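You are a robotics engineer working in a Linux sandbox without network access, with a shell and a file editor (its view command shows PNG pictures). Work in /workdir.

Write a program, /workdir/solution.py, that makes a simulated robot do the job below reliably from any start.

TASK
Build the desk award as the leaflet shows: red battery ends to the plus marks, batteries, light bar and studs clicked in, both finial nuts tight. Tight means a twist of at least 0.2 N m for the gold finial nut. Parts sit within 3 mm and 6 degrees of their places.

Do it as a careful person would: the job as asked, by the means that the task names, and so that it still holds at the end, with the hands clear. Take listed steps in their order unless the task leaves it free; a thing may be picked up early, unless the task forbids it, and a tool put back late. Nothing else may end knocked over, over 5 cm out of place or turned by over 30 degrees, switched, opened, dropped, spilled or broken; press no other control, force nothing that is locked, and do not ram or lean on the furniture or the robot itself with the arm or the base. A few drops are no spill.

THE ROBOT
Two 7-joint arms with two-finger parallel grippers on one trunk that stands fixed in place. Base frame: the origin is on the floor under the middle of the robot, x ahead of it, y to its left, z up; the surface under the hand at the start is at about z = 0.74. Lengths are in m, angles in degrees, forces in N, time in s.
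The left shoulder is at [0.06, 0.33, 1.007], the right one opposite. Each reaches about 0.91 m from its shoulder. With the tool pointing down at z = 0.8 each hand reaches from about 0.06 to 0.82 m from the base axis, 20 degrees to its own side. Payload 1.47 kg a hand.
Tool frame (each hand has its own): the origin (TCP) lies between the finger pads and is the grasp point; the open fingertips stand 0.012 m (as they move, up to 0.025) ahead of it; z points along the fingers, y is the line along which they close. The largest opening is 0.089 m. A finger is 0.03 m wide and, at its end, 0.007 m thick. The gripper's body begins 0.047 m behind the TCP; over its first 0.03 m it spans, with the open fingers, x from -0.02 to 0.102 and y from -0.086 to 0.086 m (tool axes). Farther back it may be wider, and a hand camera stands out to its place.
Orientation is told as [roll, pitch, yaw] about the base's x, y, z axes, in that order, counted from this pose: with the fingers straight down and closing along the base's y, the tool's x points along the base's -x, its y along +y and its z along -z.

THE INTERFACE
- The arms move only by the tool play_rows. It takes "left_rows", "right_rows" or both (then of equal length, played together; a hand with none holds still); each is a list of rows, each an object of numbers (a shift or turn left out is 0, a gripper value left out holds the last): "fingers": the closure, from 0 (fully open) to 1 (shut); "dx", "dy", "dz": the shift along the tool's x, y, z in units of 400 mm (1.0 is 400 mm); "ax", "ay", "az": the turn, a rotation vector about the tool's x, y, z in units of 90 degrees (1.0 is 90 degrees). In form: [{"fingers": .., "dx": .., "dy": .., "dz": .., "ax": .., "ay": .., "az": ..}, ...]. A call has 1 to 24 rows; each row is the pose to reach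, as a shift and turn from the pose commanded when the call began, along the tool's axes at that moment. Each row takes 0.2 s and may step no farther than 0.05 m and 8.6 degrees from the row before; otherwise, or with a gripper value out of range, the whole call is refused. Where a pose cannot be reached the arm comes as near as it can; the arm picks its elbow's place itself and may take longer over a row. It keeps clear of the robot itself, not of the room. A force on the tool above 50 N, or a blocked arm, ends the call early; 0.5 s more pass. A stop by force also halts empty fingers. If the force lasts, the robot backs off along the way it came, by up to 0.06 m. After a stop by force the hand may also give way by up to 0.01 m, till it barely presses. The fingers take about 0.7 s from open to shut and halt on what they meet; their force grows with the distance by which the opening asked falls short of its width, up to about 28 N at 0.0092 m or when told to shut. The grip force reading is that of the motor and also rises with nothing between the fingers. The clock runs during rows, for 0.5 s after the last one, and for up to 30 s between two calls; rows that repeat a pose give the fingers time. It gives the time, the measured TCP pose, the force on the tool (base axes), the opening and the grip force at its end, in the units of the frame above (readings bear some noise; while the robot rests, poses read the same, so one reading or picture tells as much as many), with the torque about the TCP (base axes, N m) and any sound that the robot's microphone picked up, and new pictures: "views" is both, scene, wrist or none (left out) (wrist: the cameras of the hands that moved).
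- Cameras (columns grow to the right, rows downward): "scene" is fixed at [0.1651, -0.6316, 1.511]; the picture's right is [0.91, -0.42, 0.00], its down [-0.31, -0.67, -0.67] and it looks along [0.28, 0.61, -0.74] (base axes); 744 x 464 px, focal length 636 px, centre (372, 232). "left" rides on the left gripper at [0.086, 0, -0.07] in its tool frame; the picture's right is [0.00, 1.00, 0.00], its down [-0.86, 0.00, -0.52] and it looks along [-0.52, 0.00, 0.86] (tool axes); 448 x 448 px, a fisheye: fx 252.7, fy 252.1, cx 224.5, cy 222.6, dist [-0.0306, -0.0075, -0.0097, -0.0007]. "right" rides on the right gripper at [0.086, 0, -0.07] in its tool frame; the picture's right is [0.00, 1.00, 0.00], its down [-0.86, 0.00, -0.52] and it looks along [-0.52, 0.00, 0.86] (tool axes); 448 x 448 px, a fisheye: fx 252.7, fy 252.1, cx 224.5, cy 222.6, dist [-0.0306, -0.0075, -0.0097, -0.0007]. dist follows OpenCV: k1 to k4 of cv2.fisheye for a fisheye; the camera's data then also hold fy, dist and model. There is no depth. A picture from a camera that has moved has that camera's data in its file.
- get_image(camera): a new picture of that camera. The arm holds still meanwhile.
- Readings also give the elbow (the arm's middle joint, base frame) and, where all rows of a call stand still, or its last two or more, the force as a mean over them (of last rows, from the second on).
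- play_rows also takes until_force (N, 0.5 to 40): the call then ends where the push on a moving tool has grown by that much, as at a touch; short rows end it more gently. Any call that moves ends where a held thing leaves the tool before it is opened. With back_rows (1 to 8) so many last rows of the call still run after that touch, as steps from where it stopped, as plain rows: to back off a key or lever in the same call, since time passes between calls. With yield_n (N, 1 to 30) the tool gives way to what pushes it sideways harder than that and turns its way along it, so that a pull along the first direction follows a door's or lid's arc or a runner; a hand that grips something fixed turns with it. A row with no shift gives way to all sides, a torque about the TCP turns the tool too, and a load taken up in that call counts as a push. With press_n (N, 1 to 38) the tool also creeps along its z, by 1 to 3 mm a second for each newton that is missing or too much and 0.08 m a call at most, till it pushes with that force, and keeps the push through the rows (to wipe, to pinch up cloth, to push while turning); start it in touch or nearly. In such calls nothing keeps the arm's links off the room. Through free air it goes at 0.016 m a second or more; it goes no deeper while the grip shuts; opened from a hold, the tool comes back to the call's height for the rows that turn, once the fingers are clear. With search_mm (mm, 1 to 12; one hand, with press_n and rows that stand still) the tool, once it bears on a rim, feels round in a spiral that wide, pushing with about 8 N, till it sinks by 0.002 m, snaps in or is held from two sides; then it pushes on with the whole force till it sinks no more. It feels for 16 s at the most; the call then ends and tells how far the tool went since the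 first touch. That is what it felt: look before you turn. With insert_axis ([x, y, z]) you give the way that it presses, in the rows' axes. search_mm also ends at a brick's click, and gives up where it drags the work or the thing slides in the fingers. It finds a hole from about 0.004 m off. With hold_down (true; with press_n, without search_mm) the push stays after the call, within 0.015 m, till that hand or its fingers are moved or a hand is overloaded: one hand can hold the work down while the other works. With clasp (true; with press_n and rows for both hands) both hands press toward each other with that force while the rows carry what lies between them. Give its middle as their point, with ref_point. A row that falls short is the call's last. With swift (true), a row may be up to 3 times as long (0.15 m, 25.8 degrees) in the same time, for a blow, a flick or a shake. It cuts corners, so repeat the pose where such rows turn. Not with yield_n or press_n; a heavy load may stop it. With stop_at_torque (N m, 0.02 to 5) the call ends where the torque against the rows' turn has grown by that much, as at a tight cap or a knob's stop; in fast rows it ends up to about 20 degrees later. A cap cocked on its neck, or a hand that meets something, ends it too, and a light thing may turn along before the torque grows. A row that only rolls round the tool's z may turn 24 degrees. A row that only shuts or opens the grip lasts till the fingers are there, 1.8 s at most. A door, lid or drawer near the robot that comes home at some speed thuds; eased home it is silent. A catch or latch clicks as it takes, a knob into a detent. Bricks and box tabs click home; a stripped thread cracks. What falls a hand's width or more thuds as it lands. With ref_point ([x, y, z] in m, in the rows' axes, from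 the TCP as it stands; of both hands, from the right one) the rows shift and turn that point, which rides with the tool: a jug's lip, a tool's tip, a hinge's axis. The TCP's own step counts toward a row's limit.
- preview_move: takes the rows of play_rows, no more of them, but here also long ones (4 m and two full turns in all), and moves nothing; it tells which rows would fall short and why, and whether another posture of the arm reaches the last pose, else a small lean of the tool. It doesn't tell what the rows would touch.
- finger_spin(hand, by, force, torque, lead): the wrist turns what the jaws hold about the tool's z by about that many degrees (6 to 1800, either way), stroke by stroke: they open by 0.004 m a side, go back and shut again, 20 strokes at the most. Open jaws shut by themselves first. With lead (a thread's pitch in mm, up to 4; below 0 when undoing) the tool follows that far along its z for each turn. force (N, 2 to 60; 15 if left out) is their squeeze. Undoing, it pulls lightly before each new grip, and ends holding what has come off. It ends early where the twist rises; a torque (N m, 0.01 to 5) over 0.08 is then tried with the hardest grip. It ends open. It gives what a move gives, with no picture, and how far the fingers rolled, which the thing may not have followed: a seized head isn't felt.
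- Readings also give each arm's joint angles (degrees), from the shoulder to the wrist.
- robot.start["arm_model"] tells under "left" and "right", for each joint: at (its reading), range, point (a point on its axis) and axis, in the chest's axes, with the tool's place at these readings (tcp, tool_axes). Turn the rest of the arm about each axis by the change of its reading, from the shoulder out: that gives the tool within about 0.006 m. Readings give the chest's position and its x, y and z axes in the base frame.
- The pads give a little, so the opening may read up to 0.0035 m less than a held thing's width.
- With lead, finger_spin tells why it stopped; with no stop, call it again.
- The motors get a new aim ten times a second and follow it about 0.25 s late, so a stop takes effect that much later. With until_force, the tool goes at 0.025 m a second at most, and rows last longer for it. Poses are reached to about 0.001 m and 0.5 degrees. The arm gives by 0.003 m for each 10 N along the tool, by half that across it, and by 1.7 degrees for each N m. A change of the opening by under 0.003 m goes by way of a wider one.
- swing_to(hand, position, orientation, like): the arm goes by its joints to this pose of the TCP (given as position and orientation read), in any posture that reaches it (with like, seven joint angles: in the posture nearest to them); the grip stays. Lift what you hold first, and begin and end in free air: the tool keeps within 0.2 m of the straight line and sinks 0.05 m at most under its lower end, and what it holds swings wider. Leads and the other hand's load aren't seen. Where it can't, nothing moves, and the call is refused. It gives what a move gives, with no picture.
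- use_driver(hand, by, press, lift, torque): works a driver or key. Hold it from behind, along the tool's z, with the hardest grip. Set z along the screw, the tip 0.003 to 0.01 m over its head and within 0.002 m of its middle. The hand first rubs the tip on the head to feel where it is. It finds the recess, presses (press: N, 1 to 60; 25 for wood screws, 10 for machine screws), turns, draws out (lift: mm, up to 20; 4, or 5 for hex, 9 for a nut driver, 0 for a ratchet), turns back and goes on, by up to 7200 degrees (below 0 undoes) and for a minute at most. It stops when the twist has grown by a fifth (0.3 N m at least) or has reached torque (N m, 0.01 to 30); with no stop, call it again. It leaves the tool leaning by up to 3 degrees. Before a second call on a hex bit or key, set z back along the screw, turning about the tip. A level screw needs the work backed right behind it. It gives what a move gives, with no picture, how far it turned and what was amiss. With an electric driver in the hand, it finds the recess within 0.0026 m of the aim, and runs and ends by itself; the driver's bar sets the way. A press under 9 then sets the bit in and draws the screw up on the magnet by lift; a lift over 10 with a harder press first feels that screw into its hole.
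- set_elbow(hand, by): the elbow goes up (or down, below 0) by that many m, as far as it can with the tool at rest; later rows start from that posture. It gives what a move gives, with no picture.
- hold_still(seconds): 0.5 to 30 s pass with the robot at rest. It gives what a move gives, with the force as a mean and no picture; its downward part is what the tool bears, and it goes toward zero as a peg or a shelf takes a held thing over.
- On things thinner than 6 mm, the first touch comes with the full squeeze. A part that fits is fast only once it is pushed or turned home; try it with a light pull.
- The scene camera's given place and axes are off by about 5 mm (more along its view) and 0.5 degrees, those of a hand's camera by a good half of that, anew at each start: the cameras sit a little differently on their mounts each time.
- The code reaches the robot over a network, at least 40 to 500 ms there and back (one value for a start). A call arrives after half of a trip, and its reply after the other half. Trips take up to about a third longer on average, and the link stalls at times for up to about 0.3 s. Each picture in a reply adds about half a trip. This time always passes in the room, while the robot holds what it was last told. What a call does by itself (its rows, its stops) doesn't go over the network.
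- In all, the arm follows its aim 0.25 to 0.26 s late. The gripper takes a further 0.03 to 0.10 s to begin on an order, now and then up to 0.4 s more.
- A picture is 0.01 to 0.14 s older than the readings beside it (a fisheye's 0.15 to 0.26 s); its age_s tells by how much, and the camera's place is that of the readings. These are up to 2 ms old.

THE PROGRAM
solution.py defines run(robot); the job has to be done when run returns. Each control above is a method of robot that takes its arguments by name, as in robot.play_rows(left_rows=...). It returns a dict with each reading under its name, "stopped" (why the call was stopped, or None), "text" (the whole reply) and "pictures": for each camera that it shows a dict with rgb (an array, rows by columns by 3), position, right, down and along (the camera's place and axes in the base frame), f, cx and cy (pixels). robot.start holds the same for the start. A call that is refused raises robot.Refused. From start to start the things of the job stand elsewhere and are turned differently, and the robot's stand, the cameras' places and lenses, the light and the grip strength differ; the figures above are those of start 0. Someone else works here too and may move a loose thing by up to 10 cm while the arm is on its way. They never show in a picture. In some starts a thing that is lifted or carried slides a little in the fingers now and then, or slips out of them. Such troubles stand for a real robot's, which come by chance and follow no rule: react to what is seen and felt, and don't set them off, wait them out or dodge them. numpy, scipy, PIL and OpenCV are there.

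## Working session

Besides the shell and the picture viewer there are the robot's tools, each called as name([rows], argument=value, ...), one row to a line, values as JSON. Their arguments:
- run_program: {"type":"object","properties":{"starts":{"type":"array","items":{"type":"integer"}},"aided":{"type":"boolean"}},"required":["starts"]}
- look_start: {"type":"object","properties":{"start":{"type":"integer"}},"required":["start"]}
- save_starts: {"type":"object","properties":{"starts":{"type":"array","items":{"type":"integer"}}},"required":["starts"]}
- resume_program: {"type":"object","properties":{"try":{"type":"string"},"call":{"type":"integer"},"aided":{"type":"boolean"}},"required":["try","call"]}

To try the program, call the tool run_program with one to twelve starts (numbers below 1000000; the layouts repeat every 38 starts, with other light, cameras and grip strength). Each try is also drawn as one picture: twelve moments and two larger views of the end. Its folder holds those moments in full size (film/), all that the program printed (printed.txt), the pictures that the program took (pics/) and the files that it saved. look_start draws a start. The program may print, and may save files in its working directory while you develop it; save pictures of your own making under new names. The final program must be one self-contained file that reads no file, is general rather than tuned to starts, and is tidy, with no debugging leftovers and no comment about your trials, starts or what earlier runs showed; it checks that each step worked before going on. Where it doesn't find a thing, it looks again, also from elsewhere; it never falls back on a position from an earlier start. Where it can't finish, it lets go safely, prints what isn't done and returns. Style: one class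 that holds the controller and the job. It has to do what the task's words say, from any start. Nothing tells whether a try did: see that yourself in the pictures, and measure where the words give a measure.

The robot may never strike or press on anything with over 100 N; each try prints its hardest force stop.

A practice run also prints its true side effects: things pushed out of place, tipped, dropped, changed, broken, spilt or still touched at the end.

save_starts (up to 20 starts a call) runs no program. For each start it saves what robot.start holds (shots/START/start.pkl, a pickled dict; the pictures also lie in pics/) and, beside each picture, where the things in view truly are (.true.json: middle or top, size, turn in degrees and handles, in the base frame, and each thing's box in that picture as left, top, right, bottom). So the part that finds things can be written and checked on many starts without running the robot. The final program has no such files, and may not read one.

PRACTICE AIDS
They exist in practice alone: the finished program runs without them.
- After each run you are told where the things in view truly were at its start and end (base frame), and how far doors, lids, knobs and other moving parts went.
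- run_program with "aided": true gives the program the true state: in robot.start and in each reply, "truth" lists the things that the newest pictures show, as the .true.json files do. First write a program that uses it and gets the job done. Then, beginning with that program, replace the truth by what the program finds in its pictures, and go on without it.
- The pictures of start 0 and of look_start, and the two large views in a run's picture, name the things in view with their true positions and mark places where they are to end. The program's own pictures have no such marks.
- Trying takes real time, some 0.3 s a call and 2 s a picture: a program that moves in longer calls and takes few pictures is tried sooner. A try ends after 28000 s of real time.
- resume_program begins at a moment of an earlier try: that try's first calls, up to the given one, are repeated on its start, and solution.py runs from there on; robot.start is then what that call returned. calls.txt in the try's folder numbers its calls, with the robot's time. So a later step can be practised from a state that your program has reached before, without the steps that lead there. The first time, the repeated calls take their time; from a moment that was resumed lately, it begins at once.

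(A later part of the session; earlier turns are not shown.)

View /workdir/tmp/a.png

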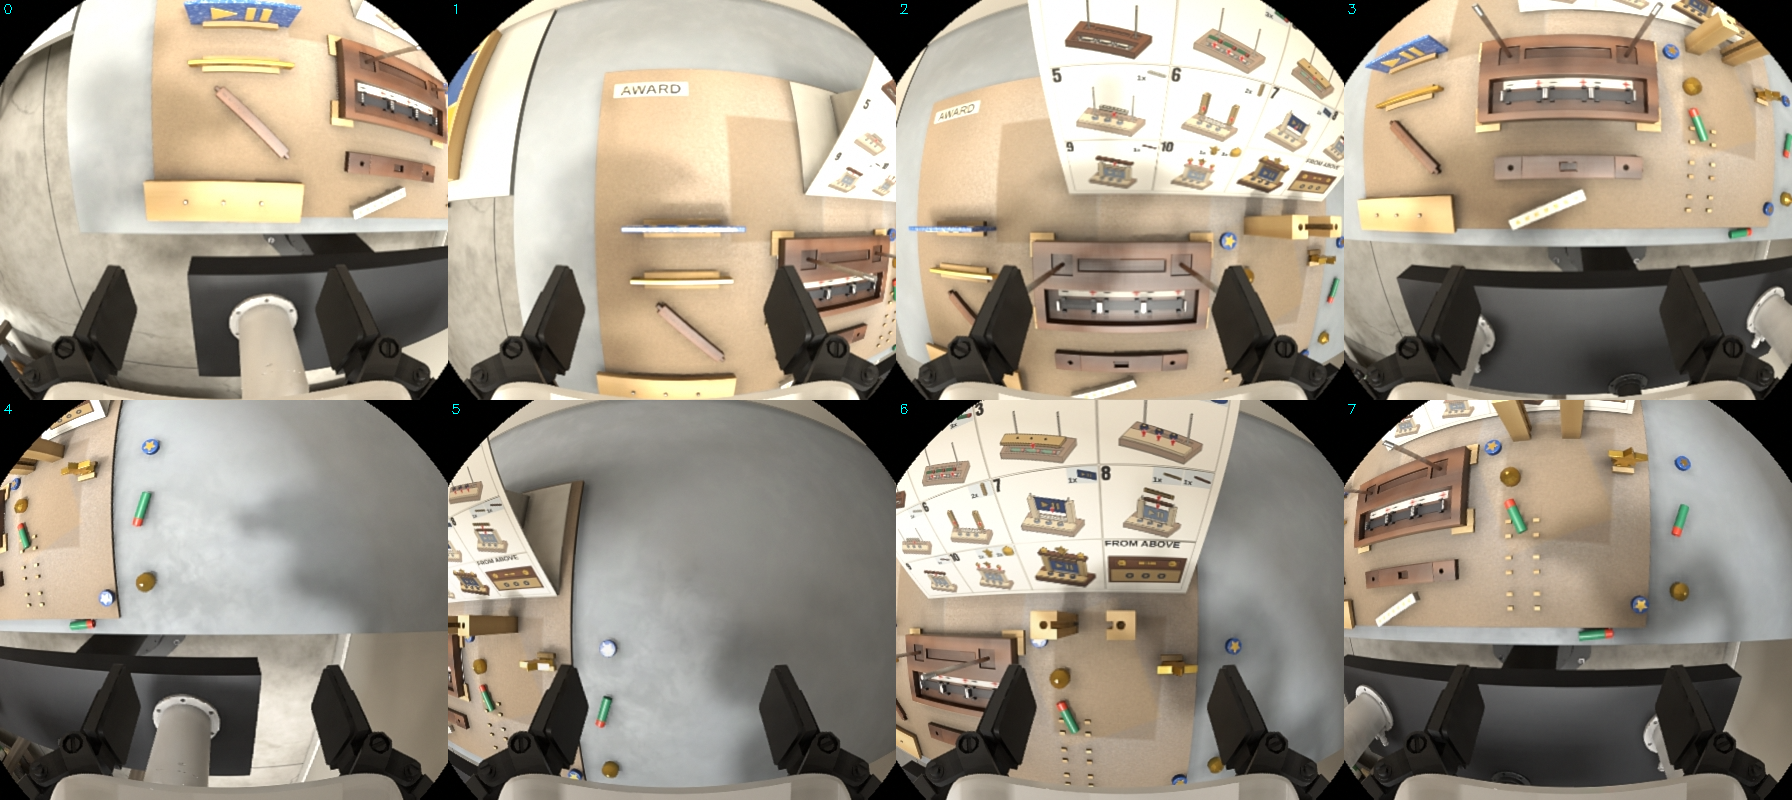

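run_program(starts=[40,42,43,44,45,46,47,48,49,50,51,52], aided=true)

```text
start 40: the program ran to its end; ended at 149 s after 50 calls; force stops 0; side effects: none; picture: runs/010_start40/film.png
truly, at the start (base frame, m): maple battery cover middle [0.37, 0.18, 0.76], turned -90.0 degrees; grooved maple pillar middle [0.605, -0.26, 0.809], turned -90.0 degrees; grooved maple pillar middle [0.605, -0.33, 0.809], turned 90.0 degrees; blue play panel middle [0.599, 0.18, 0.784], turned -90.0 degrees; walnut middle rail middle [0.689, 0.217, 0.755], turned 25.0 degrees; gold name panel middle [0.485, 0.266, 0.759], turned 117.0 degrees; walnut top beam middle [0.403, -0.07, 0.756], turned -90.0 degrees; gold star crest middle [0.55, -0.4, 0.78], turned -90.0 degrees; green battery cell middle [0.337, -0.174, 0.756], turned 41.0 degrees; green battery cell middle [0.431, -0.423, 0.756], turned 31.0 degrees; green battery cell middle [0.312, -0.423, 0.755], turned -172.0 degrees; blue star stud middle [0.457, -0.359, 0.754], turned -46.0 degrees; blue star stud middle [0.455, -0.5, 0.745], turned 48.0 degrees; blue star stud middle [0.345, -0.267, 0.754], turned 75.0 degrees; gold finial nut middle [0.459, -0.303, 0.763], turned -26.0 degrees; gold finial nut middle [0.602, -0.402, 0.763], turned 85.0 degrees
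truly, at the end (base frame, m): maple battery cover middle [0.37, 0.18, 0.76], turned -90.0 degrees; grooved maple pillar middle [0.605, -0.26, 0.809], turned -90.0 degrees; grooved maple pillar middle [0.605, -0.33, 0.809], turned 90.0 degrees; blue play panel middle [0.599, 0.18, 0.784], turned -90.0 degrees; walnut middle rail middle [0.689, 0.217, 0.755], turned 25.0 degrees; gold name panel middle [0.485, 0.266, 0.759], turned 117.0 degrees; walnut top beam middle [0.403, -0.07, 0.756], turned -90.0 degrees; green battery cell middle [0.337, -0.174, 0.756], turned 41.0 degrees; green battery cell middle [0.431, -0.423, 0.756], turned 31.0 degrees; green battery cell middle [0.312, -0.423, 0.755], turned -172.0 degrees; blue star stud middle [0.457, -0.359, 0.754], turned -46.0 degrees; blue star stud middle [0.455, -0.5, 0.745], turned 48.0 degrees; blue star stud middle [0.345, -0.267, 0.754], turned 75.0 degrees; white light bar middle [0.601, 0.072, 0.757], turned 176.0 degrees; walnut award plinth middle [0.525, -0.07, 0.833], turned -90.0 degrees; award work board middle [0.58, -0.07, 0.752], turned -90.0 degrees

start 42: the program ran to its end; ended at 146 s after 47 calls; force stops 0; side effects: none; picture: runs/010_start42/film.png
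truly, at the start (base frame, m): maple battery cover middle [0.416, 0.212, 0.76], turned 92.0 degrees; grooved maple pillar middle [0.655, -0.21, 0.809], turned -90.0 degrees; grooved maple pillar middle [0.655, -0.28, 0.809], turned 90.0 degrees; blue play panel middle [0.649, 0.23, 0.784], turned -90.0 degrees; walnut middle rail middle [0.508, 0.296, 0.755], turned -129.0 degrees; gold name panel middle [0.726, 0.245, 0.759], turned 120.0 degrees; walnut top beam middle [0.453, -0.02, 0.756], turned -90.0 degrees; gold star crest middle [0.6, -0.35, 0.78], turned -90.0 degrees; green battery cell middle [0.391, 0.005, 0.756], turned 75.0 degrees; green battery cell middle [0.402, -0.09, 0.756], turned -113.0 degrees; green battery cell middle [0.392, -0.146, 0.756], turned -157.0 degrees; blue star stud middle [0.356, -0.361, 0.75], turned -33.0 degrees; blue star stud middle [0.566, -0.384, 0.754], turned 163.0 degrees; blue star stud middle [0.531, -0.233, 0.754], turned 118.0 degrees; gold finial nut middle [0.645, -0.32, 0.763], turned 178.0 degrees; gold finial nut middle [0.601, -0.19, 0.763], turned -165.0 degrees
truly, at the end (base frame, m): maple battery cover middle [0.416, 0.212, 0.76], turned 92.0 degrees; grooved maple pillar middle [0.655, -0.21, 0.809], turned -90.0 degrees; grooved maple pillar middle [0.655, -0.28, 0.809], turned 90.0 degrees; blue play panel middle [0.649, 0.23, 0.784], turned -90.0 degrees; walnut middle rail middle [0.508, 0.296, 0.755], turned -129.0 degrees; gold name panel middle [0.726, 0.245, 0.759], turned 120.0 degrees; walnut top beam middle [0.453, -0.02, 0.756], turned -90.0 degrees; gold star crest middle [0.6, -0.35, 0.78], turned -90.0 degrees; green battery cell middle [0.391, 0.005, 0.756], turned 75.0 degrees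; green battery cell middle [0.402, -0.09, 0.756], turned -113.0 degrees; green battery cell middle [0.392, -0.146, 0.756], turned -157.0 degrees; blue star stud middle [0.356, -0.361, 0.75], turned -33.0 degrees; blue star stud middle [0.566, -0.384, 0.754], turned 163.0 degrees; blue star stud middle [0.531, -0.233, 0.754], turned 118.0 degrees; gold finial nut middle [0.645, -0.32, 0.763], turned 178.0 degrees; gold finial nut middle [0.601, -0.19, 0.763], turned -165.0 degrees

start 43: the program ran to its end; ended at 186 s after 52 calls; force stops 0; side effects: none; picture: runs/010_start43/film.png
truly, at the start (base frame, m): maple battery cover middle [0.37, 0.38, 0.76], turned -90.0 degrees; grooved maple pillar middle [0.605, -0.06, 0.809], turned -90.0 degrees; grooved maple pillar middle [0.605, -0.13, 0.809], turned 90.0 degrees; blue play panel middle [0.599, 0.38, 0.784], turned -90.0 degrees; walnut middle rail middle [0.634, 0.375, 0.755], turned 81.0 degrees; gold name panel middle [0.504, 0.445, 0.759], turned -1.0 degrees; walnut top beam middle [0.403, 0.13, 0.756], turned -90.0 degrees; gold star crest middle [0.55, -0.2, 0.78], turned -90.0 degrees; green battery cell middle [0.543, -0.302, 0.747], turned -143.0 degrees; green battery cell middle [0.499, -0.041, 0.756], turned -105.0 degrees; green battery cell middle [0.414, -0.303, 0.747], turned 13.0 degrees; blue star stud middle [0.508, -0.212, 0.754], turned 136.0 degrees; blue star stud middle [0.435, -0.013, 0.754], turned 162.0 degrees; blue star stud middle [0.442, -0.104, 0.754], turned 26.0 degrees; gold finial nut middle [0.301, -0.115, 0.754], turned 160.0 degrees; gold finial nut middle [0.613, -0.222, 0.763], turned 29.0 degrees
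truly, at the end (base frame, m): maple battery cover middle [0.37, 0.38, 0.76], turned -90.0 degrees; grooved maple pillar middle [0.605, -0.06, 0.809], turned -90.0 degrees; grooved maple pillar middle [0.605, -0.13, 0.809], turned 90.0 degrees; blue play panel middle [0.599, 0.38, 0.784], turned -90.0 degrees; gold name panel middle [0.504, 0.445, 0.759], turned -1.0 degrees; walnut top beam middle [0.403, 0.13, 0.756], turned -90.0 degrees; gold star crest middle [0.55, -0.2, 0.78], turned -90.0 degrees; green battery cell middle [0.543, -0.302, 0.747], turned -143.0 degrees; green battery cell middle [0.499, -0.041, 0.756], turned -105.0 degrees; green battery cell middle [0.414, -0.303, 0.747], turned 13.0 degrees; blue star stud middle [0.508, -0.212, 0.754], turned 136.0 degrees; blue star stud middle [0.435, -0.013, 0.754], turned 162.0 degrees; blue star stud middle [0.442, -0.104, 0.754], turned 26.0 degrees; gold finial nut middle [0.301, -0.115, 0.754], turned 160.0 degrees; gold finial nut middle [0.613, -0.222, 0.763], turned 29.0 degrees; white light bar middle [0.292, 0.015, 0.747], turned 96.0 degrees

start 44: the program ran to its end; ended at 149 s after 49 calls; force stops 0; side effects: none; picture: runs/010_start44/film.png
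truly, at the start (base frame, m): maple battery cover middle [0.479, 0.255, 0.76], turned -94.0 degrees; grooved maple pillar middle [0.605, -0.21, 0.809], turned -90.0 degrees; grooved maple pillar middle [0.605, -0.28, 0.809], turned 90.0 degrees; blue play panel middle [0.599, 0.23, 0.784], turned -90.0 degrees; walnut middle rail middle [0.646, 0.215, 0.755], turned 78.0 degrees; gold name panel middle [0.294, 0.109, 0.75], turned -90.0 degrees; walnut top beam middle [0.403, -0.02, 0.756], turned -90.0 degrees; gold star crest middle [0.55, -0.35, 0.78], turned -90.0 degrees; green battery cell middle [0.43, -0.217, 0.756], turned -15.0 degrees; green battery cell middle [0.589, -0.382, 0.756], turned 55.0 degrees; green battery cell middle [0.313, -0.349, 0.756], turned -179.0 degrees; blue star stud middle [0.322, -0.304, 0.754], turned 149.0 degrees; blue star stud middle [0.427, -0.263, 0.754], turned -164.0 degrees; blue star stud middle [0.302, -0.243, 0.745], turned -61.0 degrees; gold finial nut middle [0.531, -0.442, 0.754], turned -79.0 degrees; gold finial nut middle [0.409, -0.149, 0.763], turned 70.0 degrees
truly, at the end (base frame, m): maple battery cover middle [0.479, 0.255, 0.76], turned -94.0 degrees; grooved maple pillar middle [0.605, -0.21, 0.809], turned -90.0 degrees; grooved maple pillar middle [0.605, -0.28, 0.809], turned 90.0 degrees; blue play panel middle [0.599, 0.23, 0.784], turned -90.0 degrees; walnut middle rail middle [0.646, 0.215, 0.755], turned 78.0 degrees; gold name panel middle [0.294, 0.109, 0.75], turned -90.0 degrees; walnut top beam middle [0.403, -0.02, 0.756], turned -90.0 degrees; gold star crest middle [0.55, -0.35, 0.78], turned -90.0 degrees; green battery cell middle [0.43, -0.217, 0.756], turned -15.0 degrees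; green battery cell middle [0.589, -0.382, 0.756], turned 55.0 degrees; green battery cell middle [0.313, -0.349, 0.756], turned -179.0 degrees; blue star stud middle [0.322, -0.304, 0.754], turned 149.0 degrees; blue star stud middle [0.427, -0.263, 0.754], turned -164.0 degrees; blue star stud middle [0.302, -0.243, 0.745], turned -61.0 degrees; gold finial nut middle [0.531, -0.442, 0.754], turned -79.0 degrees; gold finial nut middle [0.409, -0.149, 0.763], turned 70.0 degrees

start 45: the program ran to its end; ended at 169 s after 50 calls; force stops 0; side effects: none; picture: runs/010_start45/film.png
truly, at the start (base frame, m): maple battery cover middle [0.37, 0.23, 0.76], turned -90.0 degrees; grooved maple pillar middle [0.605, -0.21, 0.809], turned -90.0 degrees; grooved maple pillar middle [0.605, -0.28, 0.809], turned 90.0 degrees; blue play panel middle [0.599, 0.23, 0.784], turned -90.0 degrees; walnut middle rail middle [0.465, 0.23, 0.755], turned -90.0 degrees; gold name panel middle [0.693, 0.261, 0.759], turned -106.0 degrees; walnut top beam middle [0.403, -0.02, 0.756], turned -90.0 degrees; gold star crest middle [0.55, -0.35, 0.78], turned -90.0 degrees; green battery cell middle [0.355, -0.215, 0.756], turned -90.0 degrees; green battery cell middle [0.448, -0.455, 0.747], turned 139.0 degrees; green battery cell middle [0.458, -0.281, 0.756], turned -65.0 degrees; blue star stud middle [0.309, -0.396, 0.75], turned -64.0 degrees; blue star stud middle [0.542, -0.197, 0.754], turned 171.0 degrees; blue star stud middle [0.303, -0.323, 0.75], turned 117.0 degrees; gold finial nut middle [0.419, -0.388, 0.763], turned -54.0 degrees; gold finial nut middle [0.426, -0.158, 0.763], turned 68.0 degrees
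truly, at the end (base frame, m): maple battery cover middle [0.37, 0.23, 0.76], turned -90.0 degrees; grooved maple pillar middle [0.605, -0.21, 0.809], turned -90.0 degrees; grooved maple pillar middle [0.605, -0.28, 0.809], turned 90.0 degrees; blue play panel middle [0.599, 0.23, 0.784], turned -90.0 degrees; walnut middle rail middle [0.465, 0.23, 0.755], turned -90.0 degrees; gold name panel middle [0.693, 0.261, 0.759], turned -106.0 degrees; walnut top beam middle [0.403, -0.02, 0.756], turned -90.0 degrees; gold star crest middle [0.55, -0.35, 0.78], turned -90.0 degrees; green battery cell middle [0.355, -0.215, 0.756], turned -90.0 degrees; green battery cell middle [0.448, -0.455, 0.747], turned 139.0 degrees; green battery cell middle [0.458, -0.281, 0.756], turned -65.0 degrees; blue star stud middle [0.309, -0.396, 0.75], turned -64.0 degrees; blue star stud middle [0.542, -0.197, 0.754], turned 171.0 degrees; blue star stud middle [0.303, -0.323, 0.75], turned 117.0 degrees; gold finial nut middle [0.419, -0.388, 0.763], turned -54.0 degrees; gold finial nut middle [0.426, -0.158, 0.763], turned 68.0 degrees

start 46: the program ran to its end; ended at 155 s after 47 calls; force stops 0; side effects: none; picture: runs/010_start46/film.png
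truly, at the start (base frame, m): maple battery cover middle [0.282, 0.119, 0.76], turned 83.0 degrees; grooved maple pillar middle [0.555, -0.16, 0.809], turned -90.0 degrees; grooved maple pillar middle [0.555, -0.23, 0.809], turned 90.0 degrees; blue play panel middle [0.549, 0.28, 0.784], turned -90.0 degrees; walnut middle rail middle [0.611, 0.283, 0.755], turned 75.0 degrees; gold name panel middle [0.626, 0.173, 0.759], turned -12.0 degrees; walnut top beam middle [0.353, 0.03, 0.756], turned -90.0 degrees; gold star crest middle [0.5, -0.3, 0.78], turned -90.0 degrees; green battery cell middle [0.471, -0.413, 0.747], turned -84.0 degrees; green battery cell middle [0.389, -0.383, 0.747], turned -8.0 degrees; green battery cell middle [0.45, -0.318, 0.756], turned 18.0 degrees; blue star stud middle [0.291, -0.162, 0.754], turned -65.0 degrees; blue star stud middle [0.406, -0.244, 0.754], turned 30.0 degrees; blue star stud middle [0.541, -0.305, 0.754], turned 32.0 degrees; gold finial nut middle [0.516, -0.39, 0.754], turned 22.0 degrees; gold finial nut middle [0.353, -0.162, 0.763], turned 17.0 degrees
truly, at the end (base frame, m): maple battery cover middle [0.282, 0.119, 0.76], turned 83.0 degrees; grooved maple pillar middle [0.555, -0.16, 0.809], turned -90.0 degrees; grooved maple pillar middle [0.555, -0.23, 0.809], turned 90.0 degrees; blue play panel middle [0.549, 0.28, 0.784], turned -90.0 degrees; walnut middle rail middle [0.611, 0.283, 0.755], turned 75.0 degrees; gold name panel middle [0.626, 0.173, 0.759], turned -12.0 degrees; walnut top beam middle [0.353, 0.03, 0.756], turned -90.0 degrees; gold star crest middle [0.5, -0.3, 0.78], turned -90.0 degrees; green battery cell middle [0.471, -0.413, 0.747], turned -84.0 degrees; green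 battery cell middle [0.389, -0.383, 0.747], turned -8.0 degrees; green battery cell middle [0.45, -0.318, 0.756], turned 18.0 degrees; blue star stud middle [0.291, -0.162, 0.754], turned -65.0 degrees; blue star stud middle [0.406, -0.244, 0.754], turned 30.0 degrees; blue star stud middle [0.541, -0.305, 0.754], turned 32.0 degrees; gold finial nut middle [0.516, -0.39, 0.754], turned 22.0 degrees; gold finial nut middle [0.353, -0.162, 0.763], turned 17.0 degrees

start 47: the program ran to its end; ended at 175 s after 51 calls; force stops 0; side effects: none; picture: runs/010_start47/film.png
truly, at the start (base frame, m): maple battery cover middle [0.42, 0.28, 0.76], turned -90.0 degrees; grooved maple pillar middle [0.655, -0.16, 0.809], turned -90.0 degrees; grooved maple pillar middle [0.655, -0.23, 0.809], turned 90.0 degrees; blue play panel middle [0.649, 0.28, 0.784], turned -90.0 degrees; walnut middle rail middle [0.509, 0.309, 0.755], turned -113.0 degrees; gold name panel middle [0.739, 0.27, 0.759], turned 74.0 degrees; walnut top beam middle [0.453, 0.03, 0.756], turned -90.0 degrees; gold star crest middle [0.6, -0.3, 0.78], turned -90.0 degrees; green battery cell middle [0.517, -0.373, 0.747], turned -79.0 degrees; green battery cell middle [0.569, -0.23, 0.756], turned -37.0 degrees; green battery cell middle [0.419, -0.209, 0.756], turned -2.0 degrees; blue star stud middle [0.527, -0.17, 0.754], turned -88.0 degrees; blue star stud middle [0.669, -0.08, 0.754], turned -67.0 degrees; blue star stud middle [0.647, -0.346, 0.751], turned 88.0 degrees; gold finial nut middle [0.366, -0.167, 0.763], turned 50.0 degrees; gold finial nut middle [0.512, -0.259, 0.763], turned -39.0 degrees
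truly, at the end (base frame, m): maple battery cover middle [0.42, 0.28, 0.76], turned -90.0 degrees; grooved maple pillar middle [0.655, -0.16, 0.809], turned -90.0 degrees; grooved maple pillar middle [0.655, -0.23, 0.809], turned 90.0 degrees; blue play panel middle [0.649, 0.28, 0.784], turned -90.0 degrees; walnut middle rail middle [0.509, 0.309, 0.755], turned -113.0 degrees; gold name panel middle [0.739, 0.27, 0.759], turned 74.0 degrees; walnut top beam middle [0.453, 0.03, 0.756], turned -90.0 degrees; gold star crest middle [0.6, -0.3, 0.78], turned -90.0 degrees; green battery cell middle [0.517, -0.373, 0.747], turned -79.0 degrees; green battery cell middle [0.569, -0.23, 0.756], turned -37.0 degrees; green battery cell middle [0.419, -0.209, 0.756], turned -2.0 degrees; blue star stud middle [0.527, -0.17, 0.754], turned -88.0 degrees; blue star stud middle [0.669, -0.08, 0.754], turned -67.0 degrees; blue star stud middle [0.647, -0.346, 0.751], turned 88.0 degrees; gold finial nut middle [0.366, -0.167, 0.763], turned 50.0 degrees; gold finial nut middle [0.512, -0.259, 0.763], turned -39.0 degrees

start 48: the program ran to its end; ended at 158 s after 51 calls; force stops 0; side effects: none; picture: runs/010_start48/film.png
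truly, at the start (base frame, m): maple battery cover middle [0.27, 0.23, 0.76], turned -90.0 degrees; grooved maple pillar middle [0.505, -0.21, 0.809], turned -90.0 degrees; grooved maple pillar middle [0.505, -0.28, 0.809], turned 90.0 degrees; blue play panel middle [0.499, 0.23, 0.784], turned -90.0 degrees; walnut middle rail middle [0.391, 0.208, 0.755], turned 86.0 degrees; gold name panel middle [0.578, 0.202, 0.759], turned 67.0 degrees; walnut top beam middle [0.303, -0.02, 0.756], turned -90.0 degrees; gold star crest middle [0.45, -0.35, 0.78], turned -90.0 degrees; green battery cell middle [0.202, -0.324, 0.747], turned 103.0 degrees; green battery cell middle [0.233, -0.258, 0.756], turned -143.0 degrees; green battery cell middle [0.384, -0.429, 0.747], turned -145.0 degrees; blue star stud middle [0.36, -0.361, 0.754], turned -30.0 degrees; blue star stud middle [0.343, -0.176, 0.754], turned -19.0 degrees; blue star stud middle [0.376, -0.25, 0.754], turned 91.0 degrees; gold finial nut middle [0.2, -0.186, 0.758], turned 131.0 degrees; gold finial nut middle [0.504, -0.45, 0.754], turned -33.0 degrees
truly, at the end (base frame, m): maple battery cover middle [0.27, 0.23, 0.76], turned -90.0 degrees; grooved maple pillar middle [0.505, -0.21, 0.809], turned -90.0 degrees; grooved maple pillar middle [0.505, -0.28, 0.809], turned 90.0 degrees; blue play panel middle [0.499, 0.23, 0.784], turned -90.0 degrees; walnut middle rail middle [0.391, 0.208, 0.755], turned 86.0 degrees; gold name panel middle [0.578, 0.202, 0.759], turned 67.0 degrees; walnut top beam middle [0.303, -0.02, 0.756], turned -90.0 degrees; gold star crest middle [0.45, -0.35, 0.78], turned -90.0 degrees; green battery cell middle [0.202, -0.324, 0.747], turned 103.0 degrees;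 green battery cell middle [0.233, -0.258, 0.756], turned -143.0 degrees; green battery cell middle [0.384, -0.429, 0.747], turned -145.0 degrees; blue star stud middle [0.36, -0.361, 0.754], turned -30.0 degrees; blue star stud middle [0.343, -0.176, 0.754], turned -19.0 degrees; blue star stud middle [0.376, -0.25, 0.754], turned 91.0 degrees; gold finial nut middle [0.2, -0.186, 0.758], turned 131.0 degrees; gold finial nut middle [0.504, -0.45, 0.754], turned -33.0 degrees

start 49: the program ran to its end; ended at 153 s after 50 calls; force stops 0; side effects: none; picture: runs/010_start49/film.png
truly, at the start (base frame, m): maple battery cover middle [0.427, 0.208, 0.76], turned -101.0 degrees; grooved maple pillar middle [0.605, -0.26, 0.809], turned -90.0 degrees; grooved maple pillar middle [0.605, -0.33, 0.809], turned 90.0 degrees; blue play panel middle [0.599, 0.18, 0.784], turned -90.0 degrees; walnut middle rail middle [0.676, 0.225, 0.755], turned 144.0 degrees; gold name panel middle [0.508, 0.14, 0.759], turned -80.0 degrees; walnut top beam middle [0.403, -0.07, 0.756], turned -90.0 degrees; gold star crest middle [0.55, -0.4, 0.78], turned -90.0 degrees; green battery cell middle [0.503, -0.398, 0.756], turned 48.0 degrees; green battery cell middle [0.338, -0.141, 0.756], turned 32.0 degrees; green battery cell middle [0.417, -0.262, 0.756], turned -169.0 degrees; blue star stud middle [0.389, -0.377, 0.754], turned -49.0 degrees; blue star stud middle [0.353, -0.447, 0.751], turned -64.0 degrees; blue star stud middle [0.575, -0.479, 0.745], turned 8.0 degrees; gold finial nut middle [0.35, -0.191, 0.763], turned 71.0 degrees; gold finial nut middle [0.401, -0.206, 0.763], turned 123.0 degrees
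truly, at the end (base frame, m): maple battery cover middle [0.427, 0.208, 0.76], turned -101.0 degrees; grooved maple pillar middle [0.605, -0.26, 0.809], turned -90.0 degrees; grooved maple pillar middle [0.605, -0.33, 0.809], turned 90.0 degrees; blue play panel middle [0.599, 0.18, 0.784], turned -90.0 degrees; walnut middle rail middle [0.676, 0.225, 0.755], turned 144.0 degrees; gold name panel middle [0.508, 0.14, 0.759], turned -80.0 degrees; walnut top beam middle [0.403, -0.07, 0.756], turned -90.0 degrees; gold star crest middle [0.55, -0.4, 0.78], turned -90.0 degrees; green battery cell middle [0.503, -0.398, 0.756], turned 48.0 degrees; green battery cell middle [0.338, -0.141, 0.756], turned 32.0 degrees; green battery cell middle [0.417, -0.262, 0.756], turned -169.0 degrees; blue star stud middle [0.389, -0.377, 0.754], turned -49.0 degrees; blue star stud middle [0.353, -0.447, 0.751], turned -64.0 degrees; blue star stud middle [0.575, -0.479, 0.745], turned 8.0 degrees; gold finial nut middle [0.35, -0.191, 0.763], turned 71.0 degrees; gold finial nut middle [0.401, -0.206, 0.763], turned 123.0 degrees

start 50: the program ran to its end; ended at 145 s after 49 calls; force stops 0; side effects: none; picture: runs/010_start50/film.png
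truly, at the start (base frame, m): maple battery cover middle [0.32, 0.33, 0.76], turned -90.0 degrees; grooved maple pillar middle [0.555, -0.11, 0.809], turned -90.0 degrees; grooved maple pillar middle [0.555, -0.18, 0.809], turned 90.0 degrees; blue play panel middle [0.549, 0.33, 0.784], turned -90.0 degrees; walnut middle rail middle [0.416, 0.288, 0.755], turned 109.0 degrees; gold name panel middle [0.244, 0.356, 0.746], turned -101.0 degrees; walnut top beam middle [0.353, 0.08, 0.756], turned -90.0 degrees; gold star crest middle [0.5, -0.25, 0.78], turned -90.0 degrees; green battery cell middle [0.339, -0.043, 0.756], turned -3.0 degrees; green battery cell middle [0.483, -0.061, 0.756], turned -162.0 degrees; green battery cell middle [0.284, -0.297, 0.747], turned 179.0 degrees; blue star stud middle [0.272, -0.001, 0.754], turned 26.0 degrees; blue star stud middle [0.338, -0.119, 0.754], turned 94.0 degrees; blue star stud middle [0.465, -0.285, 0.754], turned 2.0 degrees; gold finial nut middle [0.333, -0.346, 0.754], turned 105.0 degrees; gold finial nut middle [0.462, -0.221, 0.763], turned 26.0 degrees
truly, at the end (base frame, m): maple battery cover middle [0.32, 0.33, 0.76], turned -90.0 degrees; grooved maple pillar middle [0.555, -0.11, 0.809], turned -90.0 degrees; grooved maple pillar middle [0.555, -0.18, 0.809], turned 90.0 degrees; blue play panel middle [0.549, 0.33, 0.784], turned -90.0 degrees; walnut middle rail middle [0.416, 0.288, 0.755], turned 109.0 degrees; gold name panel middle [0.244, 0.356, 0.746], turned -101.0 degrees; walnut top beam middle [0.353, 0.08, 0.756], turned -90.0 degrees; gold star crest middle [0.5, -0.25, 0.78], turned -90.0 degrees; green battery cell middle [0.339, -0.043, 0.756], turned -3.0 degrees;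 green battery cell middle [0.483, -0.061, 0.756], turned -162.0 degrees; green battery cell middle [0.284, -0.297, 0.747], turned 179.0 degrees; blue star stud middle [0.272, -0.001, 0.754], turned 26.0 degrees; blue star stud middle [0.338, -0.119, 0.754], turned 94.0 degrees; blue star stud middle [0.465, -0.285, 0.754], turned 2.0 degrees; gold finial nut middle [0.333, -0.346, 0.754], turned 105.0 degrees; gold finial nut middle [0.462, -0.221, 0.763], turned 26.0 degrees

start 51: the program ran to its end; ended at 150 s after 49 calls; force stops 0; side effects: none; picture: runs/010_start51/film.png
truly, at the start (base frame, m): maple battery cover middle [0.42, 0.28, 0.76], turned -90.0 degrees; grooved maple pillar middle [0.655, -0.16, 0.809], turned -90.0 degrees; grooved maple pillar middle [0.655, -0.23, 0.809], turned 90.0 degrees; blue play panel middle [0.649, 0.28, 0.784], turned -90.0 degrees; walnut middle rail middle [0.547, 0.286, 0.755], turned -96.0 degrees; gold name panel middle [0.471, 0.326, 0.759], turned 93.0 degrees; walnut top beam middle [0.474, -0.024, 0.756], turned 89.0 degrees; gold star crest middle [0.6, -0.3, 0.78], turned -90.0 degrees; green battery cell middle [0.435, -0.413, 0.747], turned 105.0 degrees; green battery cell middle [0.398, -0.287, 0.756], turned 9.0 degrees; green battery cell middle [0.668, -0.397, 0.747], turned 0.0 degrees; blue star stud middle [0.566, -0.329, 0.754], turned -138.0 degrees; blue star stud middle [0.568, -0.183, 0.754], turned 135.0 degrees; blue star stud middle [0.65, -0.277, 0.754], turned -102.0 degrees; gold finial nut middle [0.352, 0.049, 0.758], turned -24.0 degrees; gold finial nut middle [0.419, -0.099, 0.763], turned -160.0 degrees
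truly, at the end (base frame, m): maple battery cover middle [0.42, 0.28, 0.76], turned -90.0 degrees; grooved maple pillar middle [0.655, -0.16, 0.809], turned -90.0 degrees; grooved maple pillar middle [0.655, -0.23, 0.809], turned 90.0 degrees; blue play panel middle [0.649, 0.28, 0.784], turned -90.0 degrees; walnut middle rail middle [0.547, 0.286, 0.755], turned -96.0 degrees; gold name panel middle [0.471, 0.326, 0.759], turned 93.0 degrees; walnut top beam middle [0.474, -0.024, 0.756], turned 89.0 degrees; gold star crest middle [0.6, -0.3, 0.78], turned -90.0 degrees; green battery cell middle [0.435, -0.413, 0.747], turned 105.0 degrees; green battery cell middle [0.398, -0.287, 0.756], turned 9.0 degrees; green battery cell middle [0.668, -0.397, 0.747], turned 0.0 degrees; blue star stud middle [0.566, -0.329, 0.754], turned -138.0 degrees; blue star stud middle [0.568, -0.183, 0.754], turned 135.0 degrees; blue star stud middle [0.65, -0.277, 0.754], turned -102.0 degrees; gold finial nut middle [0.352, 0.049, 0.758], turned -24.0 degrees; gold finial nut middle [0.419, -0.099, 0.763], turned -160.0 degrees

start 52: the program ran to its end; ended at 150 s after 51 calls; force stops 0; side effects: none; picture: runs/010_start52/film.png
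truly, at the start (base frame, m): maple battery cover middle [0.27, 0.33, 0.76], turned -90.0 degrees; grooved maple pillar middle [0.505, -0.11, 0.809], turned -90.0 degrees; grooved maple pillar middle [0.505, -0.18, 0.809], turned 90.0 degrees; blue play panel middle [0.499, 0.33, 0.784], turned -90.0 degrees; walnut middle rail middle [0.579, 0.331, 0.755], turned -78.0 degrees; gold name panel middle [0.325, 0.288, 0.759], turned 96.0 degrees; walnut top beam middle [0.303, 0.08, 0.756], turned -90.0 degrees; gold star crest middle [0.45, -0.25, 0.78], turned -90.0 degrees; green battery cell middle [0.262, -0.056, 0.756], turned 76.0 degrees; green battery cell middle [0.292, -0.313, 0.752], turned 109.0 degrees; green battery cell middle [0.438, -0.151, 0.756], turned 13.0 degrees; blue star stud middle [0.301, -0.25, 0.754], turned 2.0 degrees; blue star stud middle [0.417, -0.196, 0.754], turned -110.0 degrees; blue star stud middle [0.34, -0.16, 0.754], turned 76.0 degrees; gold finial nut middle [0.458, -0.095, 0.763], turned 75.0 degrees; gold finial nut middle [0.587, -0.329, 0.754], turned -171.0 degrees
truly, at the end (base frame, m): maple battery cover middle [0.27, 0.33, 0.76], turned -90.0 degrees; grooved maple pillar middle [0.505, -0.11, 0.809], turned -90.0 degrees; grooved maple pillar middle [0.505, -0.18, 0.809], turned 90.0 degrees; blue play panel middle [0.499, 0.33, 0.784], turned -90.0 degrees; walnut middle rail middle [0.579, 0.331, 0.755], turned -78.0 degrees; gold name panel middle [0.325, 0.288, 0.759], turned 96.0 degrees; walnut top beam middle [0.303, 0.08, 0.756], turned -90.0 degrees; gold star crest middle [0.45, -0.25, 0.78], turned -90.0 degrees; green battery cell middle [0.262, -0.056, 0.756], turned 76.0 degrees; green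 battery cell middle [0.292, -0.313, 0.752], turned 109.0 degrees; green battery cell middle [0.438, -0.151, 0.756], turned 13.0 degrees; blue star stud middle [0.301, -0.25, 0.754], turned 2.0 degrees; blue star stud middle [0.417, -0.196, 0.754], turned -110.0 degrees; blue star stud middle [0.34, -0.16, 0.754], turned 76.0 degrees; gold finial nut middle [0.458, -0.095, 0.763], turned 75.0 degrees; gold finial nut middle [0.587, -0.329, 0.754], turned -171.0 degrees
```

```bash
cd /workdir && awk '{print}' tmp/mem.log | sort -k2 -n | tail -3; tail -qn2 runs/010_*/log.txt | cut -c1-200
```

```text
19:01:33 1480 2503 0.48
19:01:53 1482 2502 0.57
19:01:43 1501 2483 0.48
end 148.6 cpu 5.5
end 146.2 cpu 5.6
end 185.5 cpu 5.3
end 149.1 cpu 5.3
end 168.5 cpu 5.6
end 154.5 cpu 6.1
end 174.3 cpu 5.4
FAIL left battery [191.3, -326.5, 765.6] (-167.0, array([0., 0., 0.])) [65.9, 43.7, 13.0, 79.8, -10.6, 57.5, -86.0] the left arm falls short
end 157.7 cpu 5.7
end 152.5 cpu 6.5
end 144.9 cpu 5.8
end 149.4 cpu 5.7
end 150.4 cpu 6.0
```

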